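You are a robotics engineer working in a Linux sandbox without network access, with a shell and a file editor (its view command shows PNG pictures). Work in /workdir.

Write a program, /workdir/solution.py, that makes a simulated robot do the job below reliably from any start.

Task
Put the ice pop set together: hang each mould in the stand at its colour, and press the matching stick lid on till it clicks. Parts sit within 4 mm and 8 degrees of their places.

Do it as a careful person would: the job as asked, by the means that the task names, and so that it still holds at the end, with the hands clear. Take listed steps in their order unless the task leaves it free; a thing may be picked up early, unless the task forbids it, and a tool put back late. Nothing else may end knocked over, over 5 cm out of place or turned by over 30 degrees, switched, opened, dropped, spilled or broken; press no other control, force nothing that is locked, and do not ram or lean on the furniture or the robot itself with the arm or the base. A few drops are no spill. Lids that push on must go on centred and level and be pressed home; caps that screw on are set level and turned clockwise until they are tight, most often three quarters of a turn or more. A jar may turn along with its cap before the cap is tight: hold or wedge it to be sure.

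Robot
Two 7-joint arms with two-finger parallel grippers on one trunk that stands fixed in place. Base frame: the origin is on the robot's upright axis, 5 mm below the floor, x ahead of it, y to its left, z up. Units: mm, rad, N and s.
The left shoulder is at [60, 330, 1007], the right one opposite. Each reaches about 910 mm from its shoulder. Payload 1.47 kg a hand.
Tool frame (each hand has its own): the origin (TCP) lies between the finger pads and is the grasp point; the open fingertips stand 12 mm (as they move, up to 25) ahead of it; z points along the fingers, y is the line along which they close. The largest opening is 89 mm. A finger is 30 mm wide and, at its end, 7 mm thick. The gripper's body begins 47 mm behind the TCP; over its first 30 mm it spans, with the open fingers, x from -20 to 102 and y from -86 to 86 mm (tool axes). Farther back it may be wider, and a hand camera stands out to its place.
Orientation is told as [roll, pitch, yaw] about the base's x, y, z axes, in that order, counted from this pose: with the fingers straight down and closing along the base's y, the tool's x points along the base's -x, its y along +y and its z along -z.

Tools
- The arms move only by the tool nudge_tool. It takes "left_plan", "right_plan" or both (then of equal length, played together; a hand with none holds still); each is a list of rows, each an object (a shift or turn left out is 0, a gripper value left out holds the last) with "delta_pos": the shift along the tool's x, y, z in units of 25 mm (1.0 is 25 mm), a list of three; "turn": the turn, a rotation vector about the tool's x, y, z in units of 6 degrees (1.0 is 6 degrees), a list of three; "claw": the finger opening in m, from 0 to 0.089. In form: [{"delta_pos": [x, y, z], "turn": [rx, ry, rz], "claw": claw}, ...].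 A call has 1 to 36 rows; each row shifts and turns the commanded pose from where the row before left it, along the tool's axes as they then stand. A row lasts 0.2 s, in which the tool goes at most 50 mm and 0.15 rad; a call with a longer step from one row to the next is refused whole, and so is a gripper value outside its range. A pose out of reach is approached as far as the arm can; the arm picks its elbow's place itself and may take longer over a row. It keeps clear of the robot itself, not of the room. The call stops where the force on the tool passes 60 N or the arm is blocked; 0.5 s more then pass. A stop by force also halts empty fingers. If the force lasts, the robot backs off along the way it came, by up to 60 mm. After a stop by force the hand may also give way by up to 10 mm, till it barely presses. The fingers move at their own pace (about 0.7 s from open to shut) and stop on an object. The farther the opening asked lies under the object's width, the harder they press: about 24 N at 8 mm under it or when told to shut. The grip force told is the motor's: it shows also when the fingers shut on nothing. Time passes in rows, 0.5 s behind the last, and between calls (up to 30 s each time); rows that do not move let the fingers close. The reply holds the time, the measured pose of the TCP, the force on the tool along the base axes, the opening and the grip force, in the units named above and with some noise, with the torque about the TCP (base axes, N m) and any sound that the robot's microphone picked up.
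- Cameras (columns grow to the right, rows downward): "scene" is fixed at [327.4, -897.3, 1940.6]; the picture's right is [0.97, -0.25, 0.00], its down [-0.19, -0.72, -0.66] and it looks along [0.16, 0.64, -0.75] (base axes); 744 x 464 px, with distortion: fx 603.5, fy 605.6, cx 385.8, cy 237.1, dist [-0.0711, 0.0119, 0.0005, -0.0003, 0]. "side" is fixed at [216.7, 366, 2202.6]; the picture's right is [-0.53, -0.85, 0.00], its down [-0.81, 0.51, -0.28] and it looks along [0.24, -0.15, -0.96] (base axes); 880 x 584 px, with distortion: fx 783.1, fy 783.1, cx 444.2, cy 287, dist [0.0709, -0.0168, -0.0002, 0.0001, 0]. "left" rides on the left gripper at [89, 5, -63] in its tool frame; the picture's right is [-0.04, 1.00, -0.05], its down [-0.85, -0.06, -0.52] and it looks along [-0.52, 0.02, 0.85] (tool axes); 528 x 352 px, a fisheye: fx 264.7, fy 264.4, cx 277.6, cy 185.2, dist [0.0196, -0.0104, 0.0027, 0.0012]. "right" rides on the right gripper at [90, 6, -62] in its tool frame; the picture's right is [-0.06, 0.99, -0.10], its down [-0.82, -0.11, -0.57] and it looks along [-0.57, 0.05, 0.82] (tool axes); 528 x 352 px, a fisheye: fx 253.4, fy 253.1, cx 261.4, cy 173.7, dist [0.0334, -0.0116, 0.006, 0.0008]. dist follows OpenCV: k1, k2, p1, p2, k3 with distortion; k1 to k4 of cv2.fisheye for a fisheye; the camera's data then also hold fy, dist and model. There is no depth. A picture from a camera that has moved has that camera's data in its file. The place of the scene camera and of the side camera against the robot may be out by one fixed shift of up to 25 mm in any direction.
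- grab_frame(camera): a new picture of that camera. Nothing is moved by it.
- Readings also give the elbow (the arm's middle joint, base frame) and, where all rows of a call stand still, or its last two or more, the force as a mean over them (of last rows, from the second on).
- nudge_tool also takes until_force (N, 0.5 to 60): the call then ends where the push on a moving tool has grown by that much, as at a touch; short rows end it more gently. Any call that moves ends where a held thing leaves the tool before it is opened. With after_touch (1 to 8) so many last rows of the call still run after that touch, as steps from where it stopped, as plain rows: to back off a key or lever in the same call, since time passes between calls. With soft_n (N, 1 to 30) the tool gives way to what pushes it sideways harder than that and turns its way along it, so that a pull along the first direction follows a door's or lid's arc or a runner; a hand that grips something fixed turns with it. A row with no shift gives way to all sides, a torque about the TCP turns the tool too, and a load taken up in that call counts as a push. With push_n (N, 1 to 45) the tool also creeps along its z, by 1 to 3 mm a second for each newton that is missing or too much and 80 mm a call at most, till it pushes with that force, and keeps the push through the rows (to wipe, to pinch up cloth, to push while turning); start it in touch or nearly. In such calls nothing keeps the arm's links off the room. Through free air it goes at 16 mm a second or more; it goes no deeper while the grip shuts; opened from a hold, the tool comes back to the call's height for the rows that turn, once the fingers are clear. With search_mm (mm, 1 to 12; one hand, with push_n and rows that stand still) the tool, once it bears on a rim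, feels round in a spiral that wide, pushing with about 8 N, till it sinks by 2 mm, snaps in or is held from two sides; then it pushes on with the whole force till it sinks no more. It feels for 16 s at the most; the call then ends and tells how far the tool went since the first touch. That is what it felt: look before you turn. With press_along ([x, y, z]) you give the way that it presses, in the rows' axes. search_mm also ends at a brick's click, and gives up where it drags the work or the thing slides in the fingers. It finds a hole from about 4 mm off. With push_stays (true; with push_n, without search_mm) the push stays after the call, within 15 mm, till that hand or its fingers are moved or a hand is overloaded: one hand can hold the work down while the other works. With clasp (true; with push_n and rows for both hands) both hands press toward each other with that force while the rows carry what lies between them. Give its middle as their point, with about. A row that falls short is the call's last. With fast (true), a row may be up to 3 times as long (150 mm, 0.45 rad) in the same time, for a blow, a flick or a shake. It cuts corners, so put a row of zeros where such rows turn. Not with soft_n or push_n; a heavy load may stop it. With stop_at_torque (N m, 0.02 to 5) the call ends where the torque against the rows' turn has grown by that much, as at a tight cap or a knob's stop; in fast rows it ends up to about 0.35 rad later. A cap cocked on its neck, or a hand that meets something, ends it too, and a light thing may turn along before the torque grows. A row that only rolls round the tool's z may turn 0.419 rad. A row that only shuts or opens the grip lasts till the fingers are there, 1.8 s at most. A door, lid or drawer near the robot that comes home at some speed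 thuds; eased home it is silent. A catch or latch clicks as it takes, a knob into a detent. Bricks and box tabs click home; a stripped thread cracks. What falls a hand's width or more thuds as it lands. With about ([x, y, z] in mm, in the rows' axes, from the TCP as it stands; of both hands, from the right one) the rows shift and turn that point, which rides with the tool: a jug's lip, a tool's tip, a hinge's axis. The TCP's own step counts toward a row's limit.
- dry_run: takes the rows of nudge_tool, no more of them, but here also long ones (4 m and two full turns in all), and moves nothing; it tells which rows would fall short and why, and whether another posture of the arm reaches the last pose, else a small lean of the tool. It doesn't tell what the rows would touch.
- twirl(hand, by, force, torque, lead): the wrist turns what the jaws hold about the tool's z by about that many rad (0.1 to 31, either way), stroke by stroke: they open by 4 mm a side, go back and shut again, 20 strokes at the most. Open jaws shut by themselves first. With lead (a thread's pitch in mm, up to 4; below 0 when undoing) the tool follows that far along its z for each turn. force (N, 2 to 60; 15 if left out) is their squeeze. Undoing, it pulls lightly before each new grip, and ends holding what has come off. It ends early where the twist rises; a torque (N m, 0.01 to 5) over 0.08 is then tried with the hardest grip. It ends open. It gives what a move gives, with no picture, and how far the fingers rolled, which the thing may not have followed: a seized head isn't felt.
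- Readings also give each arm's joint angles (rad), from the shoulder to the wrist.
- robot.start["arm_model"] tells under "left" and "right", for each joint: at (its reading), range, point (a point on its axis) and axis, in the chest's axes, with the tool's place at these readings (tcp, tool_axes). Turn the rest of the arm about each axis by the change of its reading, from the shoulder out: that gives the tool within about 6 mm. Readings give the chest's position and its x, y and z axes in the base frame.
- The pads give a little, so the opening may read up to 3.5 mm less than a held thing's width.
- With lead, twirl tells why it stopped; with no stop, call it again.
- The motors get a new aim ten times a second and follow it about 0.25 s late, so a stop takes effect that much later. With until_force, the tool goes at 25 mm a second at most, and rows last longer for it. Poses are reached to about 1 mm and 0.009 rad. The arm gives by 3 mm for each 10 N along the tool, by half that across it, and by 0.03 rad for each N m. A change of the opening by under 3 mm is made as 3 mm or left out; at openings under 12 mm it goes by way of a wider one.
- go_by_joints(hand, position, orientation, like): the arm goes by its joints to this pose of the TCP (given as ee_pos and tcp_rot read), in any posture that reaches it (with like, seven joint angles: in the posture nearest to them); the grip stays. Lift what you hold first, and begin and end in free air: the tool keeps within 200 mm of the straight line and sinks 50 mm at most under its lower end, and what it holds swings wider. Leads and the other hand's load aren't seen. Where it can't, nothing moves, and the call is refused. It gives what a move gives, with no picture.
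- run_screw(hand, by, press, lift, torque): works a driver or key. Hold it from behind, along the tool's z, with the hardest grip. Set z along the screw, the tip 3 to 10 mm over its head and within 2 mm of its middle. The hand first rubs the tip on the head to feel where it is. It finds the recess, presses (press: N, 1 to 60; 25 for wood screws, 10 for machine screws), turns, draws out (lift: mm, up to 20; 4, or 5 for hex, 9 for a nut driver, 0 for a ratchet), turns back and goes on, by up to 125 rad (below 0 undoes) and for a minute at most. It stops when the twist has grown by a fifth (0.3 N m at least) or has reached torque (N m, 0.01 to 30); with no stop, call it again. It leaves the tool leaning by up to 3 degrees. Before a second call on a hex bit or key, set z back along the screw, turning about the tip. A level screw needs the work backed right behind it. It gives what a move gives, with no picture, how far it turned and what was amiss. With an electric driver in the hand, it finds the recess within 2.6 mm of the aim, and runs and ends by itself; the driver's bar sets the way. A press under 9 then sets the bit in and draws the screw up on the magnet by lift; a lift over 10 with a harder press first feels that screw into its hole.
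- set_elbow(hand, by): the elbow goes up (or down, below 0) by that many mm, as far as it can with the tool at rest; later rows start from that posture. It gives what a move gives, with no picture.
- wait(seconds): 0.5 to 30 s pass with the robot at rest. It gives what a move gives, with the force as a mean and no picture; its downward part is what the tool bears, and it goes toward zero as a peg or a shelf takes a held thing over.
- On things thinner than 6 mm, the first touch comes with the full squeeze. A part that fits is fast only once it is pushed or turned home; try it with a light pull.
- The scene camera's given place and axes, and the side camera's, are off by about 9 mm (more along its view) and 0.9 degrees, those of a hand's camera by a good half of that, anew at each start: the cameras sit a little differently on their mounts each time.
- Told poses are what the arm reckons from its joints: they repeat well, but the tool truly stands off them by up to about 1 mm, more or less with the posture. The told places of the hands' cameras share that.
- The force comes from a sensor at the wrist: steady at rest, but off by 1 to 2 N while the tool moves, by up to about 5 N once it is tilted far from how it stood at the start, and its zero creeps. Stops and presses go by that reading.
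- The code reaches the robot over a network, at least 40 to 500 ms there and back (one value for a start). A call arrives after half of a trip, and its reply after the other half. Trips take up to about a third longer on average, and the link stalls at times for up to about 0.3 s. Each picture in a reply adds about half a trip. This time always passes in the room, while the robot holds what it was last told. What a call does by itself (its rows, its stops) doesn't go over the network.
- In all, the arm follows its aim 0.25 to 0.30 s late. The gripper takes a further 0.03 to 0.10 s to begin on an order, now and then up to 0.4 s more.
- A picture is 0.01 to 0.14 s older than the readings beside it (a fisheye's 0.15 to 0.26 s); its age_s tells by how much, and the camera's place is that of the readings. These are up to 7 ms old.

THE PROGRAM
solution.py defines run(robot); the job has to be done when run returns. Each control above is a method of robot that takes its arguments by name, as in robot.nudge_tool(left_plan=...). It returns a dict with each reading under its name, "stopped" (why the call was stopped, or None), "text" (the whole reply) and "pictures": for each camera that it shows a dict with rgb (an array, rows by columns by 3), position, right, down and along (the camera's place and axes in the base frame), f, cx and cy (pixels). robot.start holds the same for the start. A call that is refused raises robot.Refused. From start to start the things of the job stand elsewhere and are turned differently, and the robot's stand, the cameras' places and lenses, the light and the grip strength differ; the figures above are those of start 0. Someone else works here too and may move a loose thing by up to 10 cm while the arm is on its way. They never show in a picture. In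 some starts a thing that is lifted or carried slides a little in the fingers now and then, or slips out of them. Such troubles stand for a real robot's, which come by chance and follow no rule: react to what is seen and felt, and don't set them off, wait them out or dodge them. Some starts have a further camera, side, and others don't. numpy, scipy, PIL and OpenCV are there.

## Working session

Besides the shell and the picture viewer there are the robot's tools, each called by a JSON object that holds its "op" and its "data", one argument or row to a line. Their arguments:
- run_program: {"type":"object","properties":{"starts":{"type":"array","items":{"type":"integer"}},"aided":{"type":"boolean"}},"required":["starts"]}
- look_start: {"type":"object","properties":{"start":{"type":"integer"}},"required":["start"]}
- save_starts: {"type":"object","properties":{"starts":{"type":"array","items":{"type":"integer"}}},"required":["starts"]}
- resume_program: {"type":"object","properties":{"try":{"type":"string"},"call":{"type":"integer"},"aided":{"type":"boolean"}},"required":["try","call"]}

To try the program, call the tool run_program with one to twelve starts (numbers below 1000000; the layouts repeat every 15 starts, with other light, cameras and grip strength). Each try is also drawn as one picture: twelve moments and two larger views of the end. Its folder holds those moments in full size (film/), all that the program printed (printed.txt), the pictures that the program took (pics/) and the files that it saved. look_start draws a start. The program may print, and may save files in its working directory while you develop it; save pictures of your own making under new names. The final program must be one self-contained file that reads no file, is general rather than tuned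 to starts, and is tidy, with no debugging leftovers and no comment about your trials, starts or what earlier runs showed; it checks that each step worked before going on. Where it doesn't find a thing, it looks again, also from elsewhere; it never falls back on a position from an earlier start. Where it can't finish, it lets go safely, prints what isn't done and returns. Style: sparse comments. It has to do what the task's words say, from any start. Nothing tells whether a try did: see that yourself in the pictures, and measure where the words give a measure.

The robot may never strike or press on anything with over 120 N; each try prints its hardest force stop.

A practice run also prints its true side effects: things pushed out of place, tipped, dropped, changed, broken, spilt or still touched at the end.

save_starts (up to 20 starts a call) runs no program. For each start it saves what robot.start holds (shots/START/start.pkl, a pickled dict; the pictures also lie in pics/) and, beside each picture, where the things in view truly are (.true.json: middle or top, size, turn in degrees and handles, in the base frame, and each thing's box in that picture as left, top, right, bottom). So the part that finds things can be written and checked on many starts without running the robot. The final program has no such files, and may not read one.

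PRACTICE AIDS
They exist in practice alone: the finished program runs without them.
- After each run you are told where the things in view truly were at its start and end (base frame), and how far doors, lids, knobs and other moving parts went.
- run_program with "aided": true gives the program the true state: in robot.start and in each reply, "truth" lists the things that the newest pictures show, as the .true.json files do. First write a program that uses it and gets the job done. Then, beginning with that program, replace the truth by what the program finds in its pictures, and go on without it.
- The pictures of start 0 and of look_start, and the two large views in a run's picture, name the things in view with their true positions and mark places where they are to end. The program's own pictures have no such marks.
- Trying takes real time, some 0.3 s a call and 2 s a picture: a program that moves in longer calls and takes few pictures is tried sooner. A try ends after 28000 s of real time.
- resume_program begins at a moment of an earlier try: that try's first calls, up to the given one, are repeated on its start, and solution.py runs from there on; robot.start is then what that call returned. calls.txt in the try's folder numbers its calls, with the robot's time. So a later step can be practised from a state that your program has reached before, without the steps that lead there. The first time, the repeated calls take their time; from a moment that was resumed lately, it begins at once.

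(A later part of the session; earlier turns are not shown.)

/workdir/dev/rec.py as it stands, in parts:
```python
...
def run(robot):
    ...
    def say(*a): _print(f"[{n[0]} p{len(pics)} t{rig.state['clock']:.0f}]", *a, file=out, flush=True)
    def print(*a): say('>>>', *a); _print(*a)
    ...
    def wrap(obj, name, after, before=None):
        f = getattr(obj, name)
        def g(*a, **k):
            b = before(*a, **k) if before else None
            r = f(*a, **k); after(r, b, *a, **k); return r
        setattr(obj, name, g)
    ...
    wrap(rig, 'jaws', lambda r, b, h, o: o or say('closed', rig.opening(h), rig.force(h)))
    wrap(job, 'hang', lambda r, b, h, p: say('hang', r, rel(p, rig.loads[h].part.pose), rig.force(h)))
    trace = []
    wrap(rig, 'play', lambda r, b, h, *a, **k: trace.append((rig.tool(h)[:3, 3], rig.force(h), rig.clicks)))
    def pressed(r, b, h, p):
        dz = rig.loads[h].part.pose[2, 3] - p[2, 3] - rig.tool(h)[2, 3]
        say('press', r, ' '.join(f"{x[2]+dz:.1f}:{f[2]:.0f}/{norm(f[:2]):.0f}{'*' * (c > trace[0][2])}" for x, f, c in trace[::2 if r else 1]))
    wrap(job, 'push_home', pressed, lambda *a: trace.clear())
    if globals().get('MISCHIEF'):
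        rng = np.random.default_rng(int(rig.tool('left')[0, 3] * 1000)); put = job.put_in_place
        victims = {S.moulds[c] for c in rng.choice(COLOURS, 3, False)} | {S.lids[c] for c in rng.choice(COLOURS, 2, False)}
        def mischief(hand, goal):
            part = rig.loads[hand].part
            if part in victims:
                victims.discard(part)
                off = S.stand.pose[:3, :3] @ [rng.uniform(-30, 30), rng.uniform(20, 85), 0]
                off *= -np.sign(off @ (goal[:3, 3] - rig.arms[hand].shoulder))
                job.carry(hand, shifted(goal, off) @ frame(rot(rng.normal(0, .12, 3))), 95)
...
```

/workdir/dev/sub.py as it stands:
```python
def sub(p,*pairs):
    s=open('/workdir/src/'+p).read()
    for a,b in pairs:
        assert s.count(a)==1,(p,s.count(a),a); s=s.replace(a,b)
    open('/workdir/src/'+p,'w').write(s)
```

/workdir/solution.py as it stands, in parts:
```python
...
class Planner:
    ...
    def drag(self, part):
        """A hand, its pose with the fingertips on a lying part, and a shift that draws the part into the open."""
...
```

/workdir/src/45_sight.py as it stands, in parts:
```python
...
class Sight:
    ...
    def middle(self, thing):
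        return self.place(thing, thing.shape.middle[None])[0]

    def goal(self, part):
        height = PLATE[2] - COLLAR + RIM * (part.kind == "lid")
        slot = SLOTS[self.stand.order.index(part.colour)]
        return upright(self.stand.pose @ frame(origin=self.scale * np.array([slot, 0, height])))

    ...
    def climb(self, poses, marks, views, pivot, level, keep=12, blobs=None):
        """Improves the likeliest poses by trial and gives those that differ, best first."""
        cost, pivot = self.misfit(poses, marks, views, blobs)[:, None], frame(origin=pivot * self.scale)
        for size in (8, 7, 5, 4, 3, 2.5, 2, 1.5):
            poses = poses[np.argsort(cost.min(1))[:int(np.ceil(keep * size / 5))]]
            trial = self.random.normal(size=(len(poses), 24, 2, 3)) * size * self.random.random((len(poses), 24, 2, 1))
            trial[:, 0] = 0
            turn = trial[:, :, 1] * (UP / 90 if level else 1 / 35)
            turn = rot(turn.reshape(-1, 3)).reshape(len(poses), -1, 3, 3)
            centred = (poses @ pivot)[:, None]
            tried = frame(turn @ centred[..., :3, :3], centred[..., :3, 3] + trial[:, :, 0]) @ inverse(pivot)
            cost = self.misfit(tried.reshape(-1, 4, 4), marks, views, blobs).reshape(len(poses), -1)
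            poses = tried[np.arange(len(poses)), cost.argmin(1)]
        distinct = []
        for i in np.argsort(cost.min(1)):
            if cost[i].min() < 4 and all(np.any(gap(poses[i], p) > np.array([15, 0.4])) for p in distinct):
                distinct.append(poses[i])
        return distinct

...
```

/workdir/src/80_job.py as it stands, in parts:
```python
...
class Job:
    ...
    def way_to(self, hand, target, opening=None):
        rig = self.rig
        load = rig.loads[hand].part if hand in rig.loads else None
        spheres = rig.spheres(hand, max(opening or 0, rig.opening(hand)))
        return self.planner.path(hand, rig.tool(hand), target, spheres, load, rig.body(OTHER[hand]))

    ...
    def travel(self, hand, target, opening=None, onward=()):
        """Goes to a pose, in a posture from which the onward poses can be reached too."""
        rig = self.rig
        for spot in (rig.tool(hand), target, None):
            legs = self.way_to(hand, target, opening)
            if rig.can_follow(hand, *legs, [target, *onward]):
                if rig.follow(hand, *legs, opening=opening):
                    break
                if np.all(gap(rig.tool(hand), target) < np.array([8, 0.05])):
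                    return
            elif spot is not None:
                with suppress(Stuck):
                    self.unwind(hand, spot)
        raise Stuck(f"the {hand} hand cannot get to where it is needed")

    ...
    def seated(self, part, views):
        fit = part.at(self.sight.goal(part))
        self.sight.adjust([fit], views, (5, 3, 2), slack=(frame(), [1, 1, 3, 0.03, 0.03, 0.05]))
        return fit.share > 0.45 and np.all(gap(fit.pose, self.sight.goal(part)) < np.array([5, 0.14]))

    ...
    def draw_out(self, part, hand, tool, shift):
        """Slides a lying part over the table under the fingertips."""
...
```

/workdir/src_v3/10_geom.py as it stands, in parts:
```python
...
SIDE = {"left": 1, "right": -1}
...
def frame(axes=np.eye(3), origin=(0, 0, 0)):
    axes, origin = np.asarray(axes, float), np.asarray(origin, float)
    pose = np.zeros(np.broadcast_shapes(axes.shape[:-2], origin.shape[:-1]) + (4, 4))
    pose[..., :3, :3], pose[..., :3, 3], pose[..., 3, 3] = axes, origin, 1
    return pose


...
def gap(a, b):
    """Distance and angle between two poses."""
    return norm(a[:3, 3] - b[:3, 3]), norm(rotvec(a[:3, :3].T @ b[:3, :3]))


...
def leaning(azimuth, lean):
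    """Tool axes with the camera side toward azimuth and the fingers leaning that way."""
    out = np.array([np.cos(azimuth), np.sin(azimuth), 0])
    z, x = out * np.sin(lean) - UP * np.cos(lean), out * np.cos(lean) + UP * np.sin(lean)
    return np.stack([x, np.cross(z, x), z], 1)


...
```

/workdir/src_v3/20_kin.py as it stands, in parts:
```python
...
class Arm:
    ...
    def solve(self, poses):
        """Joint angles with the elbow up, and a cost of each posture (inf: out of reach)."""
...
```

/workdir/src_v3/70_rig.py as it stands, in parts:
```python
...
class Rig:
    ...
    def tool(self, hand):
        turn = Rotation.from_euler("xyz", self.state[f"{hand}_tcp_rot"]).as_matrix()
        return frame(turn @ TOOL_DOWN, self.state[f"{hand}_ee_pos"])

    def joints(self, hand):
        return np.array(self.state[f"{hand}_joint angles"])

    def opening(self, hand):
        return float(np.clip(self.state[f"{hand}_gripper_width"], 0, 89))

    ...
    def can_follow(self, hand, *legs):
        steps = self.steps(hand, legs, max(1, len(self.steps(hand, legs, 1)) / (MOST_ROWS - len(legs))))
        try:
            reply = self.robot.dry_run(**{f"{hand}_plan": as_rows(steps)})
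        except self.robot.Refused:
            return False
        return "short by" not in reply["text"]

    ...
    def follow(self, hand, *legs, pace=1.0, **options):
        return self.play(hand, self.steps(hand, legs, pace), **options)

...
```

```bash
cd /workdir/dev && python3 - <<'EOF'
from sub import sub
sub('80_job.py',("""        for spot in (rig.tool(hand), target, None):
            legs = self.way_to(hand, target, opening)
            if rig.can_follow(hand, *legs, [target, *onward]):
                if rig.follow(hand, *legs, opening=opening):
                    break
                if np.all(gap(rig.tool(hand), target) < np.array([8, 0.05])):
                    return
""","""        roomy = frame(leaning(0, 0), (620, 300 * SIDE[hand], 1170))
        for spot in (rig.tool(hand), target, roomy, None):
            any_posture = spot is None or hand in rig.loads
            legs = self.way_to(hand, target, opening)
            if (any_posture or not rig.wound_up(hand)) and rig.can_follow(hand, *legs, [target, *onward]):
                if rig.follow(hand, *legs, opening=opening):
                    break
                if within(rig.tool(hand), target, 8, 0.05) and (any_posture or not rig.wound_up(hand)):
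                    return
"""),
("""fit.share > 0.45 and np.all(gap(fit.pose, self.sight.goal(part)) < np.array([5, 0.14]))""",
 """fit.share > 0.45 and within(fit.pose, self.sight.goal(part), 5, 0.14)"""))
sub('45_sight.py',("all(np.any(gap(poses[i], p) > np.array([15, 0.4])) for p in distinct)","not any(within(poses[i], pose, 15, 0.4) for pose in distinct)"))
sub('70_rig.py',("""    def opening(self, hand):
""","""    def wound_up(self, hand):
        \"\"\"Whether the shoulder has turned round toward its stop, away from the posture that the planner counts on.\"\"\"
        turn, usual = self.joints(hand)[0], self.arms[hand].solve(self.tool(hand)[None])[0][0, 0]
        return abs(turn) > 2.3 and abs(turn - usual) > 1

    def opening(self, hand):
"""))
EOF
cat ../src/10_geom.py ../src/50_room.py; grep -n "within" ../src/*.py
```

```text
"""Puts the ice pop set together: moulds into the stand, then stick lids onto the moulds."""
import itertools
from contextlib import suppress
from functools import cache

import cv2
import numpy as np
from scipy import ndimage
from scipy.linalg import block_diag
from scipy.spatial.distance import cdist
from scipy.spatial.transform import Rotation, Slerp

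HANDS = ("left", "right")
OTHER = {"left": "right", "right": "left"}
SIDE = {"left": 1, "right": -1}
COLOURS = ("orange", "purple", "green", "pink")
EX, EY, UP = np.eye(3)
TOOL_DOWN = np.diag([-1.0, 1.0, -1.0])


class Trouble(Exception):
    """A step did not work out and has to be planned anew."""


class Stuck(Trouble):
    """An arm cannot go where it is sent."""


# ---------------------------------------------------------------- geometry

def norm(v):
    return np.sqrt(dot(v, v))


def dot(a, b):
    return np.einsum("...i,...i->...", a, b)


def unit(v):
    v = np.asarray(v, float)
    return v / np.maximum(norm(v), 1e-9)[..., None]


def rot(vector):
    return Rotation.from_rotvec(vector).as_matrix()


def rotvec(matrix):
    return Rotation.from_matrix(matrix).as_rotvec()


def frame(axes=np.eye(3), origin=(0, 0, 0)):
    axes, origin = np.asarray(axes, float), np.asarray(origin, float)
    pose = np.zeros(np.broadcast_shapes(axes.shape[:-2], origin.shape[:-1]) + (4, 4))
    pose[..., :3, :3], pose[..., :3, 3], pose[..., 3, 3] = axes, origin, 1
    return pose


def inverse(pose):
    return np.linalg.inv(pose)


def apply(pose, points):
    return points @ np.swapaxes(pose[..., :3, :3], -1, -2) + pose[..., None, :3, 3]


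def shifted(pose, by):
    return frame(pose[..., :3, :3], pose[..., :3, 3] + by)


def backed(tool, by):
    return shifted(tool, -by * tool[..., :3, 2])


def gap(a, b):
    """Distance and angle between two poses."""
    return norm(a[:3, 3] - b[:3, 3]), norm(rotvec(a[:3, :3].T @ b[:3, :3]))


def swing(a, b):
    """The shortest rotation that takes direction a to direction b."""
    axis = np.cross(a, b)
    return rot(unit(axis) * np.arctan2(norm(axis), dot(a, b))[..., None])


def upright(pose):
    return frame(swing(pose[:3, 2], UP) @ pose[:3, :3], pose[:3, 3])


def either_way(pose):
    """The two poses in which a part looks the same."""
    return pose, pose * [-1, -1, 1, 1]


def leaning(azimuth, lean):
    """Tool axes with the camera side toward azimuth and the fingers leaning that way."""
    out = np.array([np.cos(azimuth), np.sin(azimuth), 0])
    z, x = out * np.sin(lean) - UP * np.cos(lean), out * np.cos(lean) + UP * np.sin(lean)
    return np.stack([x, np.cross(z, x), z], 1)


def straight(a, b):
    """Poses along the line from a to the place of b."""
    way = b[:3, 3] - a[:3, 3]
    return shifted(a, np.linspace(0 * way, way, 2 + int(norm(way) / 20)))


def apart(centres, radii, spheres):
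    """The least gap between each set of spheres and some others."""
    gaps = (cdist(centres.reshape(-1, 3), spheres[:, :3]) - spheres[:, 3]).min(1)
    return (gaps.reshape(len(centres), -1) - radii).min(1)


def screened(points, spheres, eye):
    """Which points are hidden from the eye by spheres."""
    along = unit(points - eye) @ (spheres[:, :3] - eye).T
    hit = norm(spheres[:, :3] - eye) ** 2 - along ** 2 < spheres[:, 3] ** 2
    return (hit & (along > 0) & (along < norm(points - eye)[:, None] + spheres[:, 3])).any(1)


def grid(*axes):
    return np.stack(np.meshgrid(*axes, indexing="ij"), -1).reshape(-1, len(axes)).astype(float)


def least(costs):
    return np.unravel_index(costs.argmin(), costs.shape)


def ramp(x, start, end):
    return np.clip((x - start) / (end - start), 0, 1)


# ---------------------------------------------------------------- what else stands on the table

class Clutter:
    """Space above the table that no picture shows to be empty."""

    CELL = 10

    def __init__(self, sight, views):
        self.corner = np.array([330, -850, sight.table + 15])
        xs, ys, zs = (c + self.CELL * np.arange(n) for c, n in zip(self.corner, (85, 171, 36)))
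        floor, cells = grid(xs, ys, [sight.table]), grid(xs, ys, zs)
        bare, looked = np.zeros((2, len(floor)))
        empty, filled = np.zeros((2, len(cells)))
        for view in views:
            known = ndimage.maximum_filter(sight.covered(sight.others(), view), 9)
            plain = self.plain(view, sight, known)
            index = view.index(view.project(floor))
            bare += ((plain | known) & view.open)[index]
            looked += view.open[index]
            index, near = view.index(view.project(cells)), norm(cells - view.eye) < 800
            empty += (plain & view.open & ~known)[index] * near
            filled += (~plain & view.open & ~known)[index] * near
        top = ndimage.binary_opening(((bare > 0.75 * looked) & (bare > 2)).reshape(len(xs), -1), iterations=3)
        table = np.zeros(top.shape, np.uint8)
        cv2.fillConvexPoly(table, cv2.convexHull(np.argwhere(top)[:, ::-1].astype(np.int32)), 1)
        table = ndimage.maximum_filter(table, (1, 25))
        for thing in sight.others():
            for x, y, _ in np.rint((sight.place(thing, thing.shape.skin) - self.corner) / self.CELL):
                cv2.circle(table, (int(y), int(x)), 4 if thing is sight.stand else 2, 0, -1)
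        solid = ((filled > 2) & (empty < 0.34 * filled - 0.4)).reshape(*top.shape, -1) & (table > 0)[..., None]
        solid = ndimage.binary_opening(solid, np.ones((2, 2, 2)))
        solid &= ndimage.maximum_filter(solid[:, :, :8].any(2), 5)[..., None]
        pieces = ndimage.label(ndimage.maximum_filter(solid, (1, 1, 3)))[0]
        solid = np.isin(pieces, pieces[:, :, :8]) & (pieces > 0)
        solid = np.cumsum(solid[:, :, ::-1], 2)[:, :, ::-1] > 0
        solid[0, 0, 0] = True
        self.field = self.CELL * (ndimage.distance_transform_edt(~solid) - ndimage.distance_transform_edt(solid))

    @staticmethod
    def plain(view, sight, known):
        """Pixels that look like the bare table."""
        light = np.log(view.rgb.mean(2) + 10)
        calm = ndimage.maximum_filter(light, 5) - ndimage.minimum_filter(light, 5) < 0.3
        grey = (view.saturation < 0.17) & calm & view.open & ~known
        beside = grey & ndimage.maximum_filter(known, 41)
        usual = np.median(light[beside]) if beside.sum() > 500 else np.percentile(light[view.open], 35)
        for reach in (0.25, 0.25, 0.2, 0.2):
            weight = (grey & (abs(light - usual) < reach)).astype(np.float32)
            usual = (cv2.blur(light * weight, (101, 101)) + 0.01 * usual) / (cv2.blur(weight, (101, 101)) + 0.01)
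        shades = np.log(cv2.blur(view.rgb, (5, 5)) + 10)
        tint = (shades[..., 0] + shades[..., 2]) / 2 - shades[..., 1]
        tinged = abs(tint - np.median(tint[beside] if beside.sum() > 500 else tint)) > 0.035
        odd = (view.saturation > 0.2) | (light > usual + 0.25) | (light < usual - 0.6)
        odd |= ndimage.binary_opening(tinged & calm, np.ones((7, 7)))
        odd = ndimage.binary_opening(odd, np.ones((2, 2))) | ndimage.binary_opening(~calm & ~known, np.ones((6, 6)))
        odd = cv2.morphologyEx(odd.astype(np.uint8), cv2.MORPH_CLOSE, np.ones((13, 13), np.uint8))
        return ndimage.maximum_filter(odd, 3) == 0

    def distance(self, points):
        at = (points - self.corner) / self.CELL
        inside = np.clip(at, 0, np.array(self.field.shape) - 1)
        return ndimage.map_coordinates(self.field, np.moveaxis(inside, -1, 0), order=1) + self.CELL * norm(at - inside)


../src/45_sight.py:251:            if cost[i].min() < 4 and not any(within(poses[i], pose, 15, 0.4) for pose in distinct):
../src/60_plan.py:79:    def clearance(self, points, skip, within=110):
../src/60_plan.py:83:            near = ((points > corners.min(0) - within) & (points < corners.max(0) + within)).all(-1)
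../src/60_plan.py:87:    def margins(self, centres, radii, skip, within):
../src/60_plan.py:93:            margins[0] = (self.clearance(centres, skip, within + slim[..., None]) - slim).min(-1)
../src/60_plan.py:134:        """How far points lie within the patch of table on which the set stood."""
../src/70_rig.py:77:        """Steps in the tool's own frame that lead through legs of poses, of even length within each leg."""
../src/80_job.py:47:                if within(rig.tool(hand), target, 8, 0.05) and (any_posture or not rig.wound_up(hand)):
../src/80_job.py:196:        return fit.share > 0.45 and within(fit.pose, self.sight.goal(part), 5, 0.14)
```

```bash
cd /workdir/dev && sed -i 's/within(rig.tool(hand), target/alike(rig.tool(hand), target/; s/within(fit.pose, self/alike(fit.pose, self/' ../src/80_job.py && sed -i 's/any(within(poses/any(alike(poses/' ../src/45_sight.py && python3 - <<'EOF'
from sub import sub
sub('10_geom.py',("""def swing(a, b):
""","""def alike(a, b, distance, angle):
    return np.all(np.less(gap(a, b), (distance, angle)))


def swing(a, b):
"""))
s=open('rec.py').read()
s=s.replace("""    if globals().get('MISCHIEF'):
""","""    wrap(job.planner, 'drag', lambda r, b, t: say('DRAG', t, r and (r[0], r[2], np.degrees(np.arccos(-r[1][2, 2])).round()), S.middle(t)))
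    wrap(job, 'draw_out', lambda r, b, t, h, tool, shift: say('drawn', ' '.join(f"{x - tool[:3, 3]}{f}" for x, f, c in trace[-4:])), lambda *a: trace.clear())
    wrap(rig, 'wound_up', lambda r, b, h: r and say('wound', h, rig.joints(h)))
    if globals().get('MISCHIEF'):
        loc, dragged = job.locate, set()
        def locate(t, again=True):
            loc(t, again=again)
            if again and t in S.parts and t not in dragged and S.middle(t)[2] < S.table + 33:
                dragged.add(t); d = job.planner.drag(t)
                if d: job.draw_out(t, *d); loc(t)
        job.locate = locate
""")
open('rec.py','w').write(s)
EOF
cd .. && sh dev/build.sh dev drop && python3 -c "import ast;ast.parse(open('solution.py').read())"
```

```text
2020 solution.py
```

{"op": "run_program", "data": {
  "starts": [312,321,314,305],
  "aided": true
}}

```text
start 312: the program ran to its end; ended at 1178 s after 741 calls; force stops 0; side effects: none; picture: runs/019_start312/film.png
truly, at the start (base frame, mm): mould stand middle [763.0, 223.0, 774.0], turned -170.0 degrees; orange ice pop mould middle [613.0, 536.0, 779.0], turned -147.0 degrees; purple ice pop mould middle [558.0, 447.0, 779.0], turned -85.0 degrees; green ice pop mould middle [712.0, 439.0, 779.0], turned -135.0 degrees; pink ice pop mould middle [550.0, 173.0, 779.0], turned 176.0 degrees; orange stick lid middle [714.0, -144.0, 804.0], turned 98.0 degrees; purple stick lid middle [749.0, 41.0, 749.0], turned -32.0 degrees; green stick lid middle [716.0, -203.0, 804.0], turned 93.0 degrees; pink stick lid middle [711.0, -85.0, 804.0], turned 101.0 degrees; mate tea box middle [714.0, -402.0, 799.0], turned -139.0 degrees
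truly, at the end (base frame, mm): mould stand middle [769.0, 221.0, 774.0], turned -170.0 degrees; orange ice pop mould middle [857.0, 236.0, 788.0], turned -170.0 degrees; purple ice pop mould middle [797.0, 227.0, 788.0], turned -171.0 degrees; green ice pop mould middle [740.0, 216.0, 788.0], turned 11.0 degrees; pink ice pop mould middle [681.0, 207.0, 788.0], turned 8.0 degrees; orange stick lid middle [857.0, 236.0, 827.0], turned -170.0 degrees; purple stick lid middle [797.0, 227.0, 827.0], turned -172.0 degrees; green stick lid middle [740.0, 216.0, 827.0], turned 10.0 degrees; pink stick lid middle [681.0, 207.0, 827.0], turned -171.0 degrees
Setback: the left hand cannot get to where it is needed.
Setback: the green mould slipped out of the left hand.
Setback: the pink mould slipped out of the left hand.
Setback: the green mould slipped out of the left hand.
Setback: the purple lid slipped out of the left hand.
Setback: the pink lid slipped out of the left hand.
All moulds hang in the stand with their lids on.

start 321: the program ran to its end; ended at 2843 s after 1534 calls; force stops 0; side effects: pop mould green on the floor; picture: runs/019_start321/film.png
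truly, at the start (base frame, mm): mould stand middle [623.0, 19.0, 766.0], turned 90.0 degrees; orange ice pop mould middle [721.0, 176.0, 771.0], turned 95.0 degrees; purple ice pop mould middle [702.0, 288.0, 771.0], turned 12.0 degrees; green ice pop mould middle [836.0, 254.0, 771.0], turned 132.0 degrees; pink ice pop mould middle [553.0, 197.0, 771.0], turned -92.0 degrees; orange stick lid middle [628.0, -269.0, 793.0], turned 93.0 degrees; purple stick lid middle [624.0, -322.0, 793.0], turned -102.0 degrees; green stick lid middle [588.0, -463.0, 744.0], turned -53.0 degrees; pink stick lid middle [631.0, -215.0, 793.0], turned -93.0 degrees; plastic beaker middle [543.0, 410.0, 783.0], turned 25.0 degrees
truly, at the end (base frame, mm): mould stand middle [628.0, 18.0, 766.0], turned 91.0 degrees; orange ice pop mould middle [628.0, -62.0, 779.0], turned -88.0 degrees; purple ice pop mould middle [627.0, -9.0, 779.0], turned 91.0 degrees; green ice pop mould middle [533.0, -5.0, 4.0], turned 1.0 degrees; pink ice pop mould middle [626.0, 97.0, 779.0], turned -90.0 degrees; orange stick lid middle [628.0, -62.0, 814.0], turned 91.0 degrees; purple stick lid middle [627.0, -9.0, 814.0], turned 91.0 degrees; green stick lid middle [588.0, -463.0, 744.0], turned -53.0 degrees; pink stick lid middle [626.0, 97.0, 814.0], turned -89.0 degrees; plastic beaker middle [543.0, 410.0, 783.0], turned 25.0 degrees
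Setback: the purple mould slipped out of the left hand.
Setback: the green mould slipped out of the left hand.
Setback: the orange mould slipped out of the left hand.
Setback: the green mould is nowhere to be seen.
Setback: the green mould is nowhere to be seen.
Setback: the green mould is nowhere to be seen.
Setback: the green mould is nowhere to be seen.
Setback: the green mould is nowhere to be seen.
Setback: the purple lid slipped out of the right hand.
Setback: the purple lid does not get any nearer to its place.
Setback: the purple lid does not get any nearer to its place.
Setback: the purple lid does not get any nearer to its place.
Not done: green mould, green lid.

start 314: the program ran to its end; ended at 1926 s after 1146 calls; force stops 0; side effects: pop mould pink on the floor; picture: runs/019_start314/film.png
truly, at the start (base frame, mm): mould stand middle [768.0, 155.0, 776.0], turned 101.0 degrees; orange ice pop mould middle [690.0, 339.0, 781.0], turned -57.0 degrees; purple ice pop mould middle [549.0, 342.0, 781.0], turned 14.0 degrees; green ice pop mould middle [576.0, 241.0, 781.0], turned -12.0 degrees; pink ice pop mould middle [767.0, 419.0, 781.0], turned -75.0 degrees; orange stick lid middle [581.0, -148.0, 755.0], turned -137.0 degrees; purple stick lid middle [631.0, 54.0, 755.0], turned -17.0 degrees; green stick lid middle [601.0, -240.0, 755.0], turned -137.0 degrees; pink stick lid middle [687.0, -90.0, 802.0], turned 93.0 degrees; wooden lid rest middle [689.0, -116.0, 771.0], turned -87.0 degrees; cashew soda can middle [826.0, -174.0, 802.0], turned 65.0 degrees
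truly, at the end (base frame, mm): mould stand middle [773.0, 155.0, 776.0], turned 101.0 degrees; orange ice pop mould middle [788.0, 78.0, 788.0], turned -79.0 degrees; purple ice pop mould middle [778.0, 129.0, 788.0], turned -80.0 degrees; green ice pop mould middle [768.0, 180.0, 788.0], turned -79.0 degrees; pink ice pop mould middle [-51.0, 595.0, 15.0], turned 107.0 degrees; orange stick lid middle [788.0, 78.0, 822.0], turned -80.0 degrees; purple stick lid middle [778.0, 129.0, 822.0], turned 101.0 degrees; green stick lid middle [768.0, 180.0, 822.0], turned -79.0 degrees; pink stick lid middle [687.0, -90.0, 802.0], turned 93.0 degrees
Setback: the purple mould slipped out of the left hand.
Setback: the green mould slipped out of the left hand.
Setback: the pink mould slipped out of the left hand.
Setback: the pink mould is nowhere to be seen.
Setback: the pink mould is nowhere to be seen.
Setback: the pink mould is nowhere to be seen.
Setback: the pink mould is nowhere to be seen.
Setback: the pink mould is nowhere to be seen.
Setback: the orange lid slipped out of the left hand.
Setback: the purple lid slipped out of the left hand.
Setback: the green lid slipped out of the left hand.
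Not done: pink mould, pink lid.

start 305: the program ran to its end; ended at 3123 s after 1887 calls; force stops 0; side effects: none; picture: runs/019_start305/film.png
truly, at the start (base frame, mm): mould stand middle [737.0, -192.0, 787.0], turned 130.0 degrees; orange ice pop mould middle [732.0, 117.0, 793.0], turned -100.0 degrees; purple ice pop mould middle [803.0, 313.0, 793.0], turned 22.0 degrees; green ice pop mould middle [590.0, 96.0, 793.0], turned -39.0 degrees; pink ice pop mould middle [674.0, 260.0, 793.0], turned -64.0 degrees; orange stick lid middle [519.0, -307.0, 816.0], turned -103.0 degrees; purple stick lid middle [546.0, -133.0, 764.0], turned -39.0 degrees; green stick lid middle [501.0, -360.0, 816.0], turned -107.0 degrees; pink stick lid middle [538.0, -255.0, 816.0], turned -115.0 degrees; wooden lid rest middle [529.0, -281.0, 782.0], turned -109.0 degrees; peach tin middle [662.0, -361.0, 807.0], turned 126.0 degrees
truly, at the end (base frame, mm): mould stand middle [758.0, -175.0, 787.0], turned 122.0 degrees; orange ice pop mould middle [630.0, -261.0, 766.0], turned 144.0 degrees; purple ice pop mould middle [773.0, -199.0, 801.0], turned -55.0 degrees; green ice pop mould middle [744.0, -151.0, 801.0], turned -58.0 degrees; pink ice pop mould middle [713.0, -104.0, 801.0], turned -58.0 degrees; orange stick lid middle [519.0, -307.0, 816.0], turned -102.0 degrees; purple stick lid middle [773.0, -199.0, 837.0], turned 123.0 degrees; green stick lid middle [605.0, -306.0, 769.0], turned 179.0 degrees; pink stick lid middle [713.0, -104.0, 837.0], turned -58.0 degrees
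Setback: the orange mould slipped out of the right hand.
Setback: the purple mould slipped out of the left hand.
Setback: the left hand cannot get to where it is needed.
Setback: the orange mould does not get any nearer to its place.
Setback: the orange mould does not get any nearer to its place.
Setback: the orange mould does not get any nearer to its place.
Setback: the orange mould does not get any nearer to its place.
Setback: the orange mould does not get any nearer to its place.
Setback: the green lid slipped out of the right hand.
Setback: the pink lid slipped out of the right hand.
Setback: the fingers met something on their way to the green lid.
Setback: the fingers met something on their way to the green lid.
Setback: the fingers met something on their way to the green lid.
Setback: the fingers met something on their way to the green lid.
Setback: the fingers met something on their way to the green lid.
Not done: orange mould, orange lid, green lid.
```

```bash
cd /workdir && python3 - <<'EOF'
import re,glob,numpy as np
for f in sorted(glob.glob('runs/019_*/log.txt')):
    ls=open(f).read().split('\n'); print(f)
    for i,l in enumerate(ls):
        if 'DRAG' in l:
            nxt=next(x for x in ls[i+1:] if ' locate ' in x or 'cpu' in x); dr=next((x for x in ls[i+1:i+8] if 'drawn' in x),'')
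            s=re.sub(r'\s+',' ',l.replace('array(','').replace('np.float64','').replace(',',''))
            print(re.sub(r' p\d+ t\d+','',s)[:105],'->',re.sub(r'\s+',' ',(re.findall(r' (\[.*?\] tilt \d+)',nxt) or [''])[0]), re.sub(r'\.\d','',re.sub(r'\s+',' ',dr.split('drawn')[-1]))[:90])
EOF
```

```text
runs/019_start305/log.txt
[287] DRAG orange mould ('right' [-37. 15.3 0. ]) (0.0)) [ 698. -260.5 764.4] -> [ 663.3 -246.6 765.2] tilt 84  [0 0 7][-0 0 -0] [ 0 -0 2][-0 0 0] [-35 15 2][ 1 -0 4] [-37 14 49][-0 0 -0]
[299] DRAG orange mould ('right' [-40. 0. 0.]) (20.0)) [ 663.3 -246.6 765.2] -> [ 638. -245.8 764.5] tilt 84  [ 1. -0 8][-0 0 -0] [-0. -0. -0][-0 -0 0] [-38 -0 0][ 2 -0 5] [-48 6 44][-0 -0 -0]
[314] DRAG orange mould ('right' [40. 0. 0.]) (20.0)) [ 638. -245.8 764.5] -> [ 638.8 -245.5 764.8] tilt 84  [ 0 -0 7][ 0 -0 -0] [ 0 -0 0][-0 -0 0] [39 -0 -2][-0 -0 -0] [30 3 45][-0 0. -0]
[350] DRAG orange mould ('right' [40. 0. 0.]) (20.0)) [ 638.8 -245.5 764.8] -> [ 639.1 -246.2 765.1] tilt 85  [ 0 -0 7][-0 -0 -0] [1 0. 0][-0 0 0] [40 0 -2][-0 0. -0] [30 4 45][-0 0 -0]
[386] DRAG orange mould ('right' [40. 0. 0.]) (20.0)) [ 639.1 -246.2 765.1] -> [ 639.3 -246.7 764.8] tilt 84  [ 0 -0 7][-0 -0 -0] [-0 -0 0][-0 0. -0] [39 -0 -3][-0 0 -0] [31 6 44][-0 0. -0]
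[419] DRAG orange mould ('right' [40. 0. 0.]) (20.0)) [ 639.3 -246.7 764.8] -> [ 737.2 -193.3 787.5] tilt 0  [0 0. 8][-0 0 -0] [0 0 0][-0 0. 0] [39 0 -3. ][-0 0 -0] [30 4 45][-0 0. -0]
[519] DRAG orange mould ('right' [40. 0. 0.]) (20.0)) [ 639.4 -246. 765. ] -> [ 639. -245.9 764.5] tilt 84  [-0 -0. 8][-0 0 -0] [0 0 0][-0 -0 0] [40 0 -2][-1. -0 -0] [30 3 45][-0 -0 -0]
[552] DRAG orange mould ('right' [40. 0. 0.]) (20.0)) [ 639. -245.9 764.5] -> [ 639.2 -246. 765. ] tilt 85  [ 0. -0 8][-0 -0 -0] [0 0 1. ][-0 -0 -0] [39 0 -2][-0 -0 -1. ] [30 3 46][-0 -0 -0]
[645] DRAG orange mould ('right' [40. 0. 0.]) (20.0)) [ 639.2 -246. 765. ] -> [ 639.6 -245.3 764.6] tilt 84  [0 0. 8][-0 -0 -0] [1. 0 0][-0 0. -0] [40 0 -3. ][-0 -0 -0] [30 4 46. ][-0 0. -0]
[730] DRAG orange mould ('right' [40. 0. 0.]) (0.0)) [ 639.6 -245.3 764.6] -> [ 638.9 -245.7 764.6] tilt 85  [0. 0. 8][-0 -0 -0] [0 0 1][-0 0 -0] [39 -0 -1][-0 -0 -0] [40 0 48][-0 0. -0]
[815] DRAG orange mould ('right' [40. 0. 0.]) (20.0)) [ 638.9 -245.7 764.6] -> [ 736.9 -193.3 787.5] tilt 0  [ 0 -0 8][-0 0. -1] [ 0 -0 0][-0 -0 -0] [39 -0 -2][-0 -0 -1] [30 3. 45][-0 -0 -1]
[850] DRAG orange mould ('right' [40. 0. 0.]) (20.0)) [ 639.1 -245.9 764. ] -> [ 639.2 -245.5 764.6] tilt 85  [ 1 -0 8][-0 -0 -0] [ 0 -0 1. ][-0 -0 -0] [40 -0 -2][-0 -0 -0] [31 3 46][-0 -0 -1. ]
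[886] DRAG orange mould ('right' [40. 0. 0.]) (0.0)) [ 639.2 -245.5 764.6] -> [ 638.8 -244.6 767.1] tilt 86  [0 0. 8][-1 -0 -0] [0 0 1][-0 -0 0] [40 -0 -1][-0 -0 -0] [40 -0 48][-1. -0 -0]
[901] DRAG orange mould ('right' [40. 0. 0.]) (20.0)) [ 638.8 -244.6 767.1] -> [ 638.8 -245.7 765.2] tilt 84  [0 0 8][-0 -0 -1. ] [-0. -0 -3][-0 -1 -0] [40. -0 -6][-0 -0 -1. ] [31 6 41][-0 -1. -0]
[934] DRAG orange mould ('right' [40. 0. 0.]) (20.0)) [ 638.8 -245.7 765.2] -> [ 638.8 -246.2 764.4] tilt 85  [ 0 -1 8][-0 -0 -0] [ 0 -0 -0][-0 -0 -0] [40. 0 -3][-0 -0 -0] [30 3 44][-0 -0 -1. ]
[1024] DRAG orange mould ('right' [40. 0. 0.]) (20.0)) [ 638.8 -246.2 764.4] -> [ 736.6 -192.7 787.1] tilt 0  [ 0 -0 7][-0 -1. -0] [0 0 1. ][-0 -1 0] [39 0 -2][-0 -1 -0] [30 4 46. ][-0 -0 -0]
[1075] DRAG orange mould ('right' [40. 0. 0.]) (20.0)) [ 638.6 -246.5 764. ] -> [ 638.1 -246.3 764.1] tilt 85  [ 1 -0 7][-0 -0 -0] [ 0 -0 1. ][-0 -1 -0] [39 0 -2][-0 -1 -0] [30 4 45][-0 -0 -0]
[1163] DRAG orange mould ('right' [40. 0. 0.]) (20.0)) [ 638.1 -246.3 764.1] -> [ 638. -246.7 764.2] tilt 85  [0 0 8][-0 -1 -0] [-0 0 1][-0 -1 -0] [39 1. -2][-0 -1 -1] [29 3 46][-0 -1 -1]
[1248] DRAG orange mould ('right' [40. 0. 0.]) (20.0)) [ 638. -246.7 764.2] -> [ 638.2 -246.4 764.8] tilt 85  [0 0 8][-0 -1 -0] [-0 0 0][ 0. -1 -0] [40. 0 -2][-0 -1 -0] [30 4 45][-0 -1 -0]
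[1346] DRAG orange mould ('right' [40. 0. 0.]) (20.0)) [ 638.2 -246.4 764.8] -> [ 637.9 -247.8 764.3] tilt 85  [ 0 -0 7][-0 -0 -0] [0 0 0][-0 -1 0] [39 0 -2][-0 -0 -0] [29 3 45][-0 -0 -0]
[1382] DRAG orange mould ('right' [40. 0. 0.]) (20.0)) [ 637.9 -247.8 764.3] -> [ 736.7 -193. 787.3] tilt 0  [-0 0 7][ 0 -0 -0] [-0 0 1. ][-0 -0 -0] [39 0 -2][-0 -0 -0] [30. 4 45][-0 -0 -0]
[1409] DRAG orange mould ('right' [40. 0. 0.]) (20.0)) [ 637.8 -247.7 765. ] -> [ 637.3 -247.8 764.1] tilt 86  [0 0 7][-0 -0 -0] [0 0 0][-0 -0 0] [39 0 -3][-0 -0 -0] [30 3 46. ][-0 -0 -0]
[1445] DRAG orange mould ('right' [40. 0. 0.]) (20.0)) [ 637.3 -247.8 764.1] -> [ 636.9 -249. 764.2] tilt 84  [0 0 8][-0 -0 -0] [ 0 -0 1][-0 -0 0] [40 1. -2][-0 -0 -0] [30 3 46][-0 -0 -0]
[1481] DRAG orange mould ('right' [40. 0. 0.]) (20.0)) [ 636.9 -249. 764.2] -> [ 636.5 -249.1 764.1] tilt 85  [0 0 8][-0 -0 -0] [0. 0 1. ][-0 -0 -0] [39 0 -2][-0 -0 -0] [30 4. 46. ][-0 -0 -0]
[1517] DRAG orange mould ('right' [40. 0. 0.]) (20.0)) [ 636.5 -249.1 764.1] -> [ 636.1 -249.4 764. ] tilt 85  [-0 -0 8][-0 -0 -0] [-0 -0 1][-1. -1 0] [39 0 -2. ][-1 -0 -0] [29 3 45][-1 -0 -0]
[1553] DRAG orange mould ('right' [40. 0. 0.]) (20.0)) [ 636.1 -249.4 764. ] -> [ 545.9 -133.1 765. ] tilt 77  [ 0 -0 7][-1 -0 -0] [-0 -0 1][-1. -0 0] [39 0 -2][-1 -0 -0] [30 4. 46. ][-1 -0 -0]
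[1565] DRAG purple lid ('left' [ 0. 40. 0.]) (0.0)) [ 545.9 -133.1 765. ] -> [545.4 -94.3 764.4] tilt 77  [0 0 8][ 0 -0 1. ] [-0 -0 -1. ][0 0 1] [ 0 38. -1. ][ 0 -0 5. ] [ 0 39 46][0 0 0]
[1660] DRAG green lid None [ 607.8 -305.5 769.5] -> [ 604.6 -305.4 769.7] tilt 99 
[1660] DRAG green lid None [ 607.8 -305.5 769.5] -> [ 604.6 -305.4 769.7] tilt 99 
[1685] DRAG green lid None [ 604.6 -305.4 769.7] -> [ 668.6 -174.2 765. ] tilt 79 
[1697] DRAG pink lid None [ 668.6 -174.2 765. ] -> [563.2 -4.3 765. ] tilt 77 
[1781] DRAG green lid None [ 604.5 -305.8 769.6] -> [ 757.8 -175.4 787.3] tilt 0 
[1808] DRAG green lid None [ 604.7 -305.5 769.6] -> [ 757.6 -174.9 786.6] tilt 0 
[1835] DRAG green lid None [ 604.5 -305.5 769.9] -> [ 757.5 -175.4 786.8] tilt 0 
[1862] DRAG green lid None [ 604.6 -305.6 769.2] -> [ 758. -175.1 787.1] tilt 0 
runs/019_start312/log.txt
[248] DRAG pink mould ('left' [ 37. -15.3 0. ]) (0.0)) [609.3 387. 750.6] -> [646.4 371.4 750.6] tilt 84  [ 0 -0 8][0 0 0] [ 0 -0 0][0 0 0] [ 38 -15 0][-0 1 4] [ 37 -16 47][ 0 0 -0]
[281] DRAG green mould ('left' [-28.3 28.3 0. ]) (0.0)) [640.8 287.4 751.3] -> [611.3 295.1 750.7] tilt 85  [ 0 -0 8. ][ 0 0 -0] [ 0 -0 4][0 0 0] [-27 28. 1. ][ 0 0 -0] [-27 28 51][ 0 0 -0]
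[451] DRAG purple lid ('left' [-37. 15.3 0. ]) (20.0)) [749.1 40.8 750.9] -> [718.9 52. 757.5] tilt 109  [-0 -0 8][0 0 0] [ 1 -0 -2][0 0 0] [-35. 15 -3][1 0 3] [-45 19. 42][-0 0 0]
[653] DRAG pink lid ('left' [ 0. 40. 0.]) (0.0)) [599.5 301.7 750.7] -> [599.2 331.8 757.4] tilt 109  [-0 -0 8][0. 0 0] [ 0 0 -1][-0 0 0] [ 0 40. -2][-0 0 4] [-0 40 45][0 0 0]
runs/019_start314/log.txt
[257] DRAG green mould ('left' [-28.3 28.3 0. ]) (0.0)) [657. 101.1 755.7] -> [658.7 97.7 755.6] tilt 85  [0 0 8][0 0 0] [ 0 -0 0][0 0 0] [-27 28 -2][0 0. 0] [-27 27 48][ 0. 0 -0]
[322] DRAG purple mould ('left' [-37. 15.3 0. ]) (0.0)) [690.4 187.5 756. ] -> [682. 192.3 754.8] tilt 85  [-0 -0 8][0. 0 0] [-0 -0 3][0 0 0] [-37. 15 0][0 0 0] [-37. 15 50][ 0 0 -0]
[337] DRAG purple mould ('left' [-26.8 64.7 0. ]) (0.0)) [682. 192.3 754.8] -> [656.1 253.9 755. ] tilt 85  [0 0 8][ 0. -0 0] [0 0 1][0 0. 0] [-25 62 1][ 1 -1 4] [-27 64 48][-0 0 0]
[820] DRAG orange lid ('right' [-15.3 37. 0. ]) (0.0)) [ 580.8 -148.3 755.2] -> [ 584.4 -152.7 755.5] tilt 76  [-0 -0 8][ 0 0 -0] [-0 0 -0][0 0 0] [-15 37 -3][ 0 -0 0] [-15 37 46][0 0 0]
[913] DRAG purple lid ('left' [15.3 37. 0. ]) (0.0)) [623.5 47.5 755.3] -> [623.9 42.6 755.2] tilt 78  [0 0 7][ 0 -0 1] [ 0 0 -1][0 0 2] [15 37 -4][0 0. 1] [15 37 46. ][ 0 -0 1]
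[948] DRAG green lid ('right' [-37. 15.3 0. ]) (0.0)) [ 600.6 -240.3 756.1] -> [ 602.4 -244.6 755.4] tilt 78  [-0. -0 8. ][ 0 -0 0] [ 0 0 -1][0 0 1] [-36 15 -4][ 0 -0 0] [-36 15 45][ 0 -0 0]
runs/019_start321/log.txt
[139] DRAG purple mould ('left' [ -0. -40. 0.]) (0.0)) [635.9 333.7 744.1] -> [636.2 334.3 743.8] tilt 84  [-0 -0 7][-0 -0 0. ] [-0 0 5][-0 -0 0] [ -0 -40 2][-0 -0 -0] [ -0 -39 52][-0 -0 0. ]
[312] DRAG orange mould ('left' [ 0. 150. 0.]) (20.0)) [541.4 -23.3 745.8] -> [543.3 119. 744.9] tilt 83  [ 1. -0 8][-0 -0 -0] [ 0 -0 -1][-0 -1. 0] [ 1 146 -0][-0 -4 7] [ 4 158 43. ][-0 -0 -0]
[330] DRAG orange mould ('left' [ 0. 150. 0.]) (20.0)) [543.3 119. 744.9] -> [547. 214.1 746. ] tilt 84  [-1. 0 8][-0 -1. -0] [-0 -0 -0][-1. -1. 0] [ 0 101 2. ][-0 -1 1] [ 10 106 49][-0 -0 -0]
[902] DRAG purple lid ('left' [-28.3 28.3 0. ]) (20.0)) [545.6 1.2 744.7] -> [539.8 6.3 750.6] tilt 110  [-0 0 7][-1 -0 -1] [ 1. 0 -0][-1. -0 -0] [-28 28 -5. ][-1 -0 -1] [-22 37 43][-1 -0 -1]
[917] DRAG purple lid ('right' [ -0. -150. 0.]) (20.0)) [539.8 6.3 750.6] -> [538.2 5.3 750.6] tilt 111  [-0 -0 8][ 0 -0 0] [ 0 0 -0][ 0 -0 0] [ -1 -149 -4][ 0 -0 0] [ 7 -156 44][ 0 -0 0]
[943] DRAG purple lid ('right' [ -0. -150. 0.]) (20.0)) [538.2 5.3 750.6] -> [537.7 4.6 750.5] tilt 110  [-0 0 8][ 0 -0 0] [ 0 -0. -0][ 0 -0 1] [ -0 -149 -4][ 0 -0 0] [ 7 -156 44][ 0 -0 0]
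[969] DRAG purple lid ('right' [ -0. -150. 0.]) (20.0)) [537.7 4.6 750.5] -> [536.5 4.2 750.1] tilt 110  [0 0. 7][ 0 -0 0] [ 0 -0 -0][ 0 -1. 0] [ -0 -149 -3][ 0 -0 0] [ 7 -157 44][ 0 -0 0]
[995] DRAG purple lid ('right' [ -0. -150. 0.]) (20.0)) [536.5 4.2 750.1] -> [536.1 3.7 750.8] tilt 110  [-0. 0 7][ 0 -0 0] [ 0 -0 -0][ 0 -0 0] [ -1. -150 -3][ 0 -0 0] [ 7 -157 45. ][ 0 -0 0]
[1026] DRAG purple lid ('right' [ -0. -150. 0.]) (20.0)) [536.1 3.7 750.8] -> [627.6 17.9 765.8] tilt 0  [0 0 8][-0 -0 0] [ 0 -0 -1][ 0 -1. 0] [ -0 -150 -4][-0 -1. 0] [ 7 -156 43][ 0 -1. 0]
[1058] DRAG purple lid ('right' [ -0. -150. 0.]) (20.0)) [535.3 2.9 750.7] -> [534.6 2.7 750.7] tilt 110  [-0 1. 8. ][ 0 -1 0] [ 0 -0 -1. ][ 0 -1 0] [ -1 -149 -4. ][ 0 -0 0] [ 6 -156 43][ 0 -0 0]
[1084] DRAG purple lid ('right' [ -0. -150. 0.]) (20.0)) [534.6 2.7 750.7] -> [534.3 2.7 750.7] tilt 110  [ 0 -0 8][ 0 -1. 0] [ 0 -0 -0][ 0. -0 0] [ -1. -150. -3][ 0. -1 0] [ 7 -156 44][ 0 -1. 0]
[1110] DRAG purple lid ('right' [ -0. -150. 0.]) (20.0)) [534.3 2.7 750.7] -> [533.6 2.5 750.4] tilt 110  [-0. 0 8][ 0 -0 0] [ 0 -0 -0][-0 -1 0] [ -0 -149 -4][ 0. -1 1. ] [ 7 -156 43][-0 -1 0]
[1136] DRAG purple lid ('right' [ -0. -150. 0.]) (20.0)) [533.6 2.5 750.4] -> [533.6 2.5 750.7] tilt 110  [-0 -0 8][-0 -1. 0] [ 0 -0 -0][-0 -1 0] [ -1 -150 -4][-0 -0 0] [ 7 -157 44][-0 -1 0]
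[1162] DRAG purple lid ('right' [ -0. -150. 0.]) (20.0)) [533.6 2.5 750.7] -> [627.7 18.3 765.9] tilt 0  [-0. -0 7][-0 -1 0] [-0 0 -0][-0 -1 0] [ -1 -149 -3][-0 -0 0] [ 7 -156 44][-0 -1 0]
[1212] DRAG purple lid ('right' [ -0. -150. 0.]) (20.0)) [532.9 2.6 751.2] -> [532.3 1.8 750.3] tilt 110  [-0 0 8][ 0 -0 0] [ 0 -0 -1][ 0 -0 0] [ -1 -150 -4][-0 -0 0] [ 6 -157 43][ 0. -0 -0]
[1243] DRAG purple lid ('right' [ -0. -150. 0.]) (20.0)) [532.3 1.8 750.3] -> [531.5 1.7 750.7] tilt 110  [ 0 -0 7][ 0. -1 0] [ 0 -0 -0][ 0 -1 2. ] [ -0 -149 -3. ][ 0 -0 0] [ 6 -155 45][ 0. -1. 0
[1269] DRAG purple lid ('right' [ -0. -150. 0.]) (20.0)) [531.5 1.7 750.7] -> [531.2 1.6 750.3] tilt 110  [0 0. 8][ 0. -0 0] [ 0. -0 -0][-0 -0 0] [ -0 -149 -4][ 0. -0 0] [ 7 -157 44][ 0. -1. 0]
[1295] DRAG purple lid ('right' [ -0. -150. 0.]) (20.0)) [531.2 1.6 750.3] -> [530.8 2.5 751.1] tilt 110  [ 0 -0 8][-0 -0 1. ] [ 0 -0 -0][ 0 -0 1. ] [ -0 -149 -3. ][-0 -0 0] [ 8 -155 45][-0 -0 0]
[1321] DRAG purple lid ('right' [ -0. -150. 0.]) (40.0)) [530.8 2.5 751.1] -> [627.6 18.2 765.8] tilt 0  [-1. -0 8][-0 -0 1] [ 0 -0. -0][-0 -0 1] [ 0. -150 -5][ 0. -0 0] [ 9 -168. 36][-0 -0 0]
[1366] DRAG purple lid ('left' [ -0. -150. 0.]) (40.0)) [529.9 4. 750.3] -> [535.4 -5.6 743.9] tilt 78  [ 0 -0 7][-1 -0 -2] [ 0 -0 -0][-1 -1. -1] [ -0 -150 -1][-1 -0 -2] [ 10 -134 41][-1 -0 -2]
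[1390] DRAG purple lid ('left' [ 0. 105. 0.]) (20.0)) [535.4 -5.6 743.9] -> [529.4 3.5 750.7] tilt 110  [-0 -1. 8. ][-1 -0 -1] [ 0 0 -0][-1 -0 -1] [ 0 105. -3][-1 -0 -1] [ 5 114 44][-1 -0 -1]
[1418] DRAG purple lid ('left' [ -0. -105. 0.]) (40.0)) [529.4 3.5 750.7] -> [531.4 -8.3 743.9] tilt 77  [-0 -0 9][-2 -0 -2] [ 1 -0 -0][-2 -1. -1] [ 0. -104 -2][-2. -1. -2] [ 9 -88 40][-2 -1 -2]
[1441] DRAG purple lid ('left' [ 0. 105. 0.]) (20.0)) [531.4 -8.3 743.9] -> [528.3 1.6 750.8] tilt 110  [0. 0 8][-2 -0 -1] [ 0 -0 -0][-2. -0 -1] [ 0 105 -4][-2. -0 -2. ] [ 5 114 44][-2. -0 -2]
```

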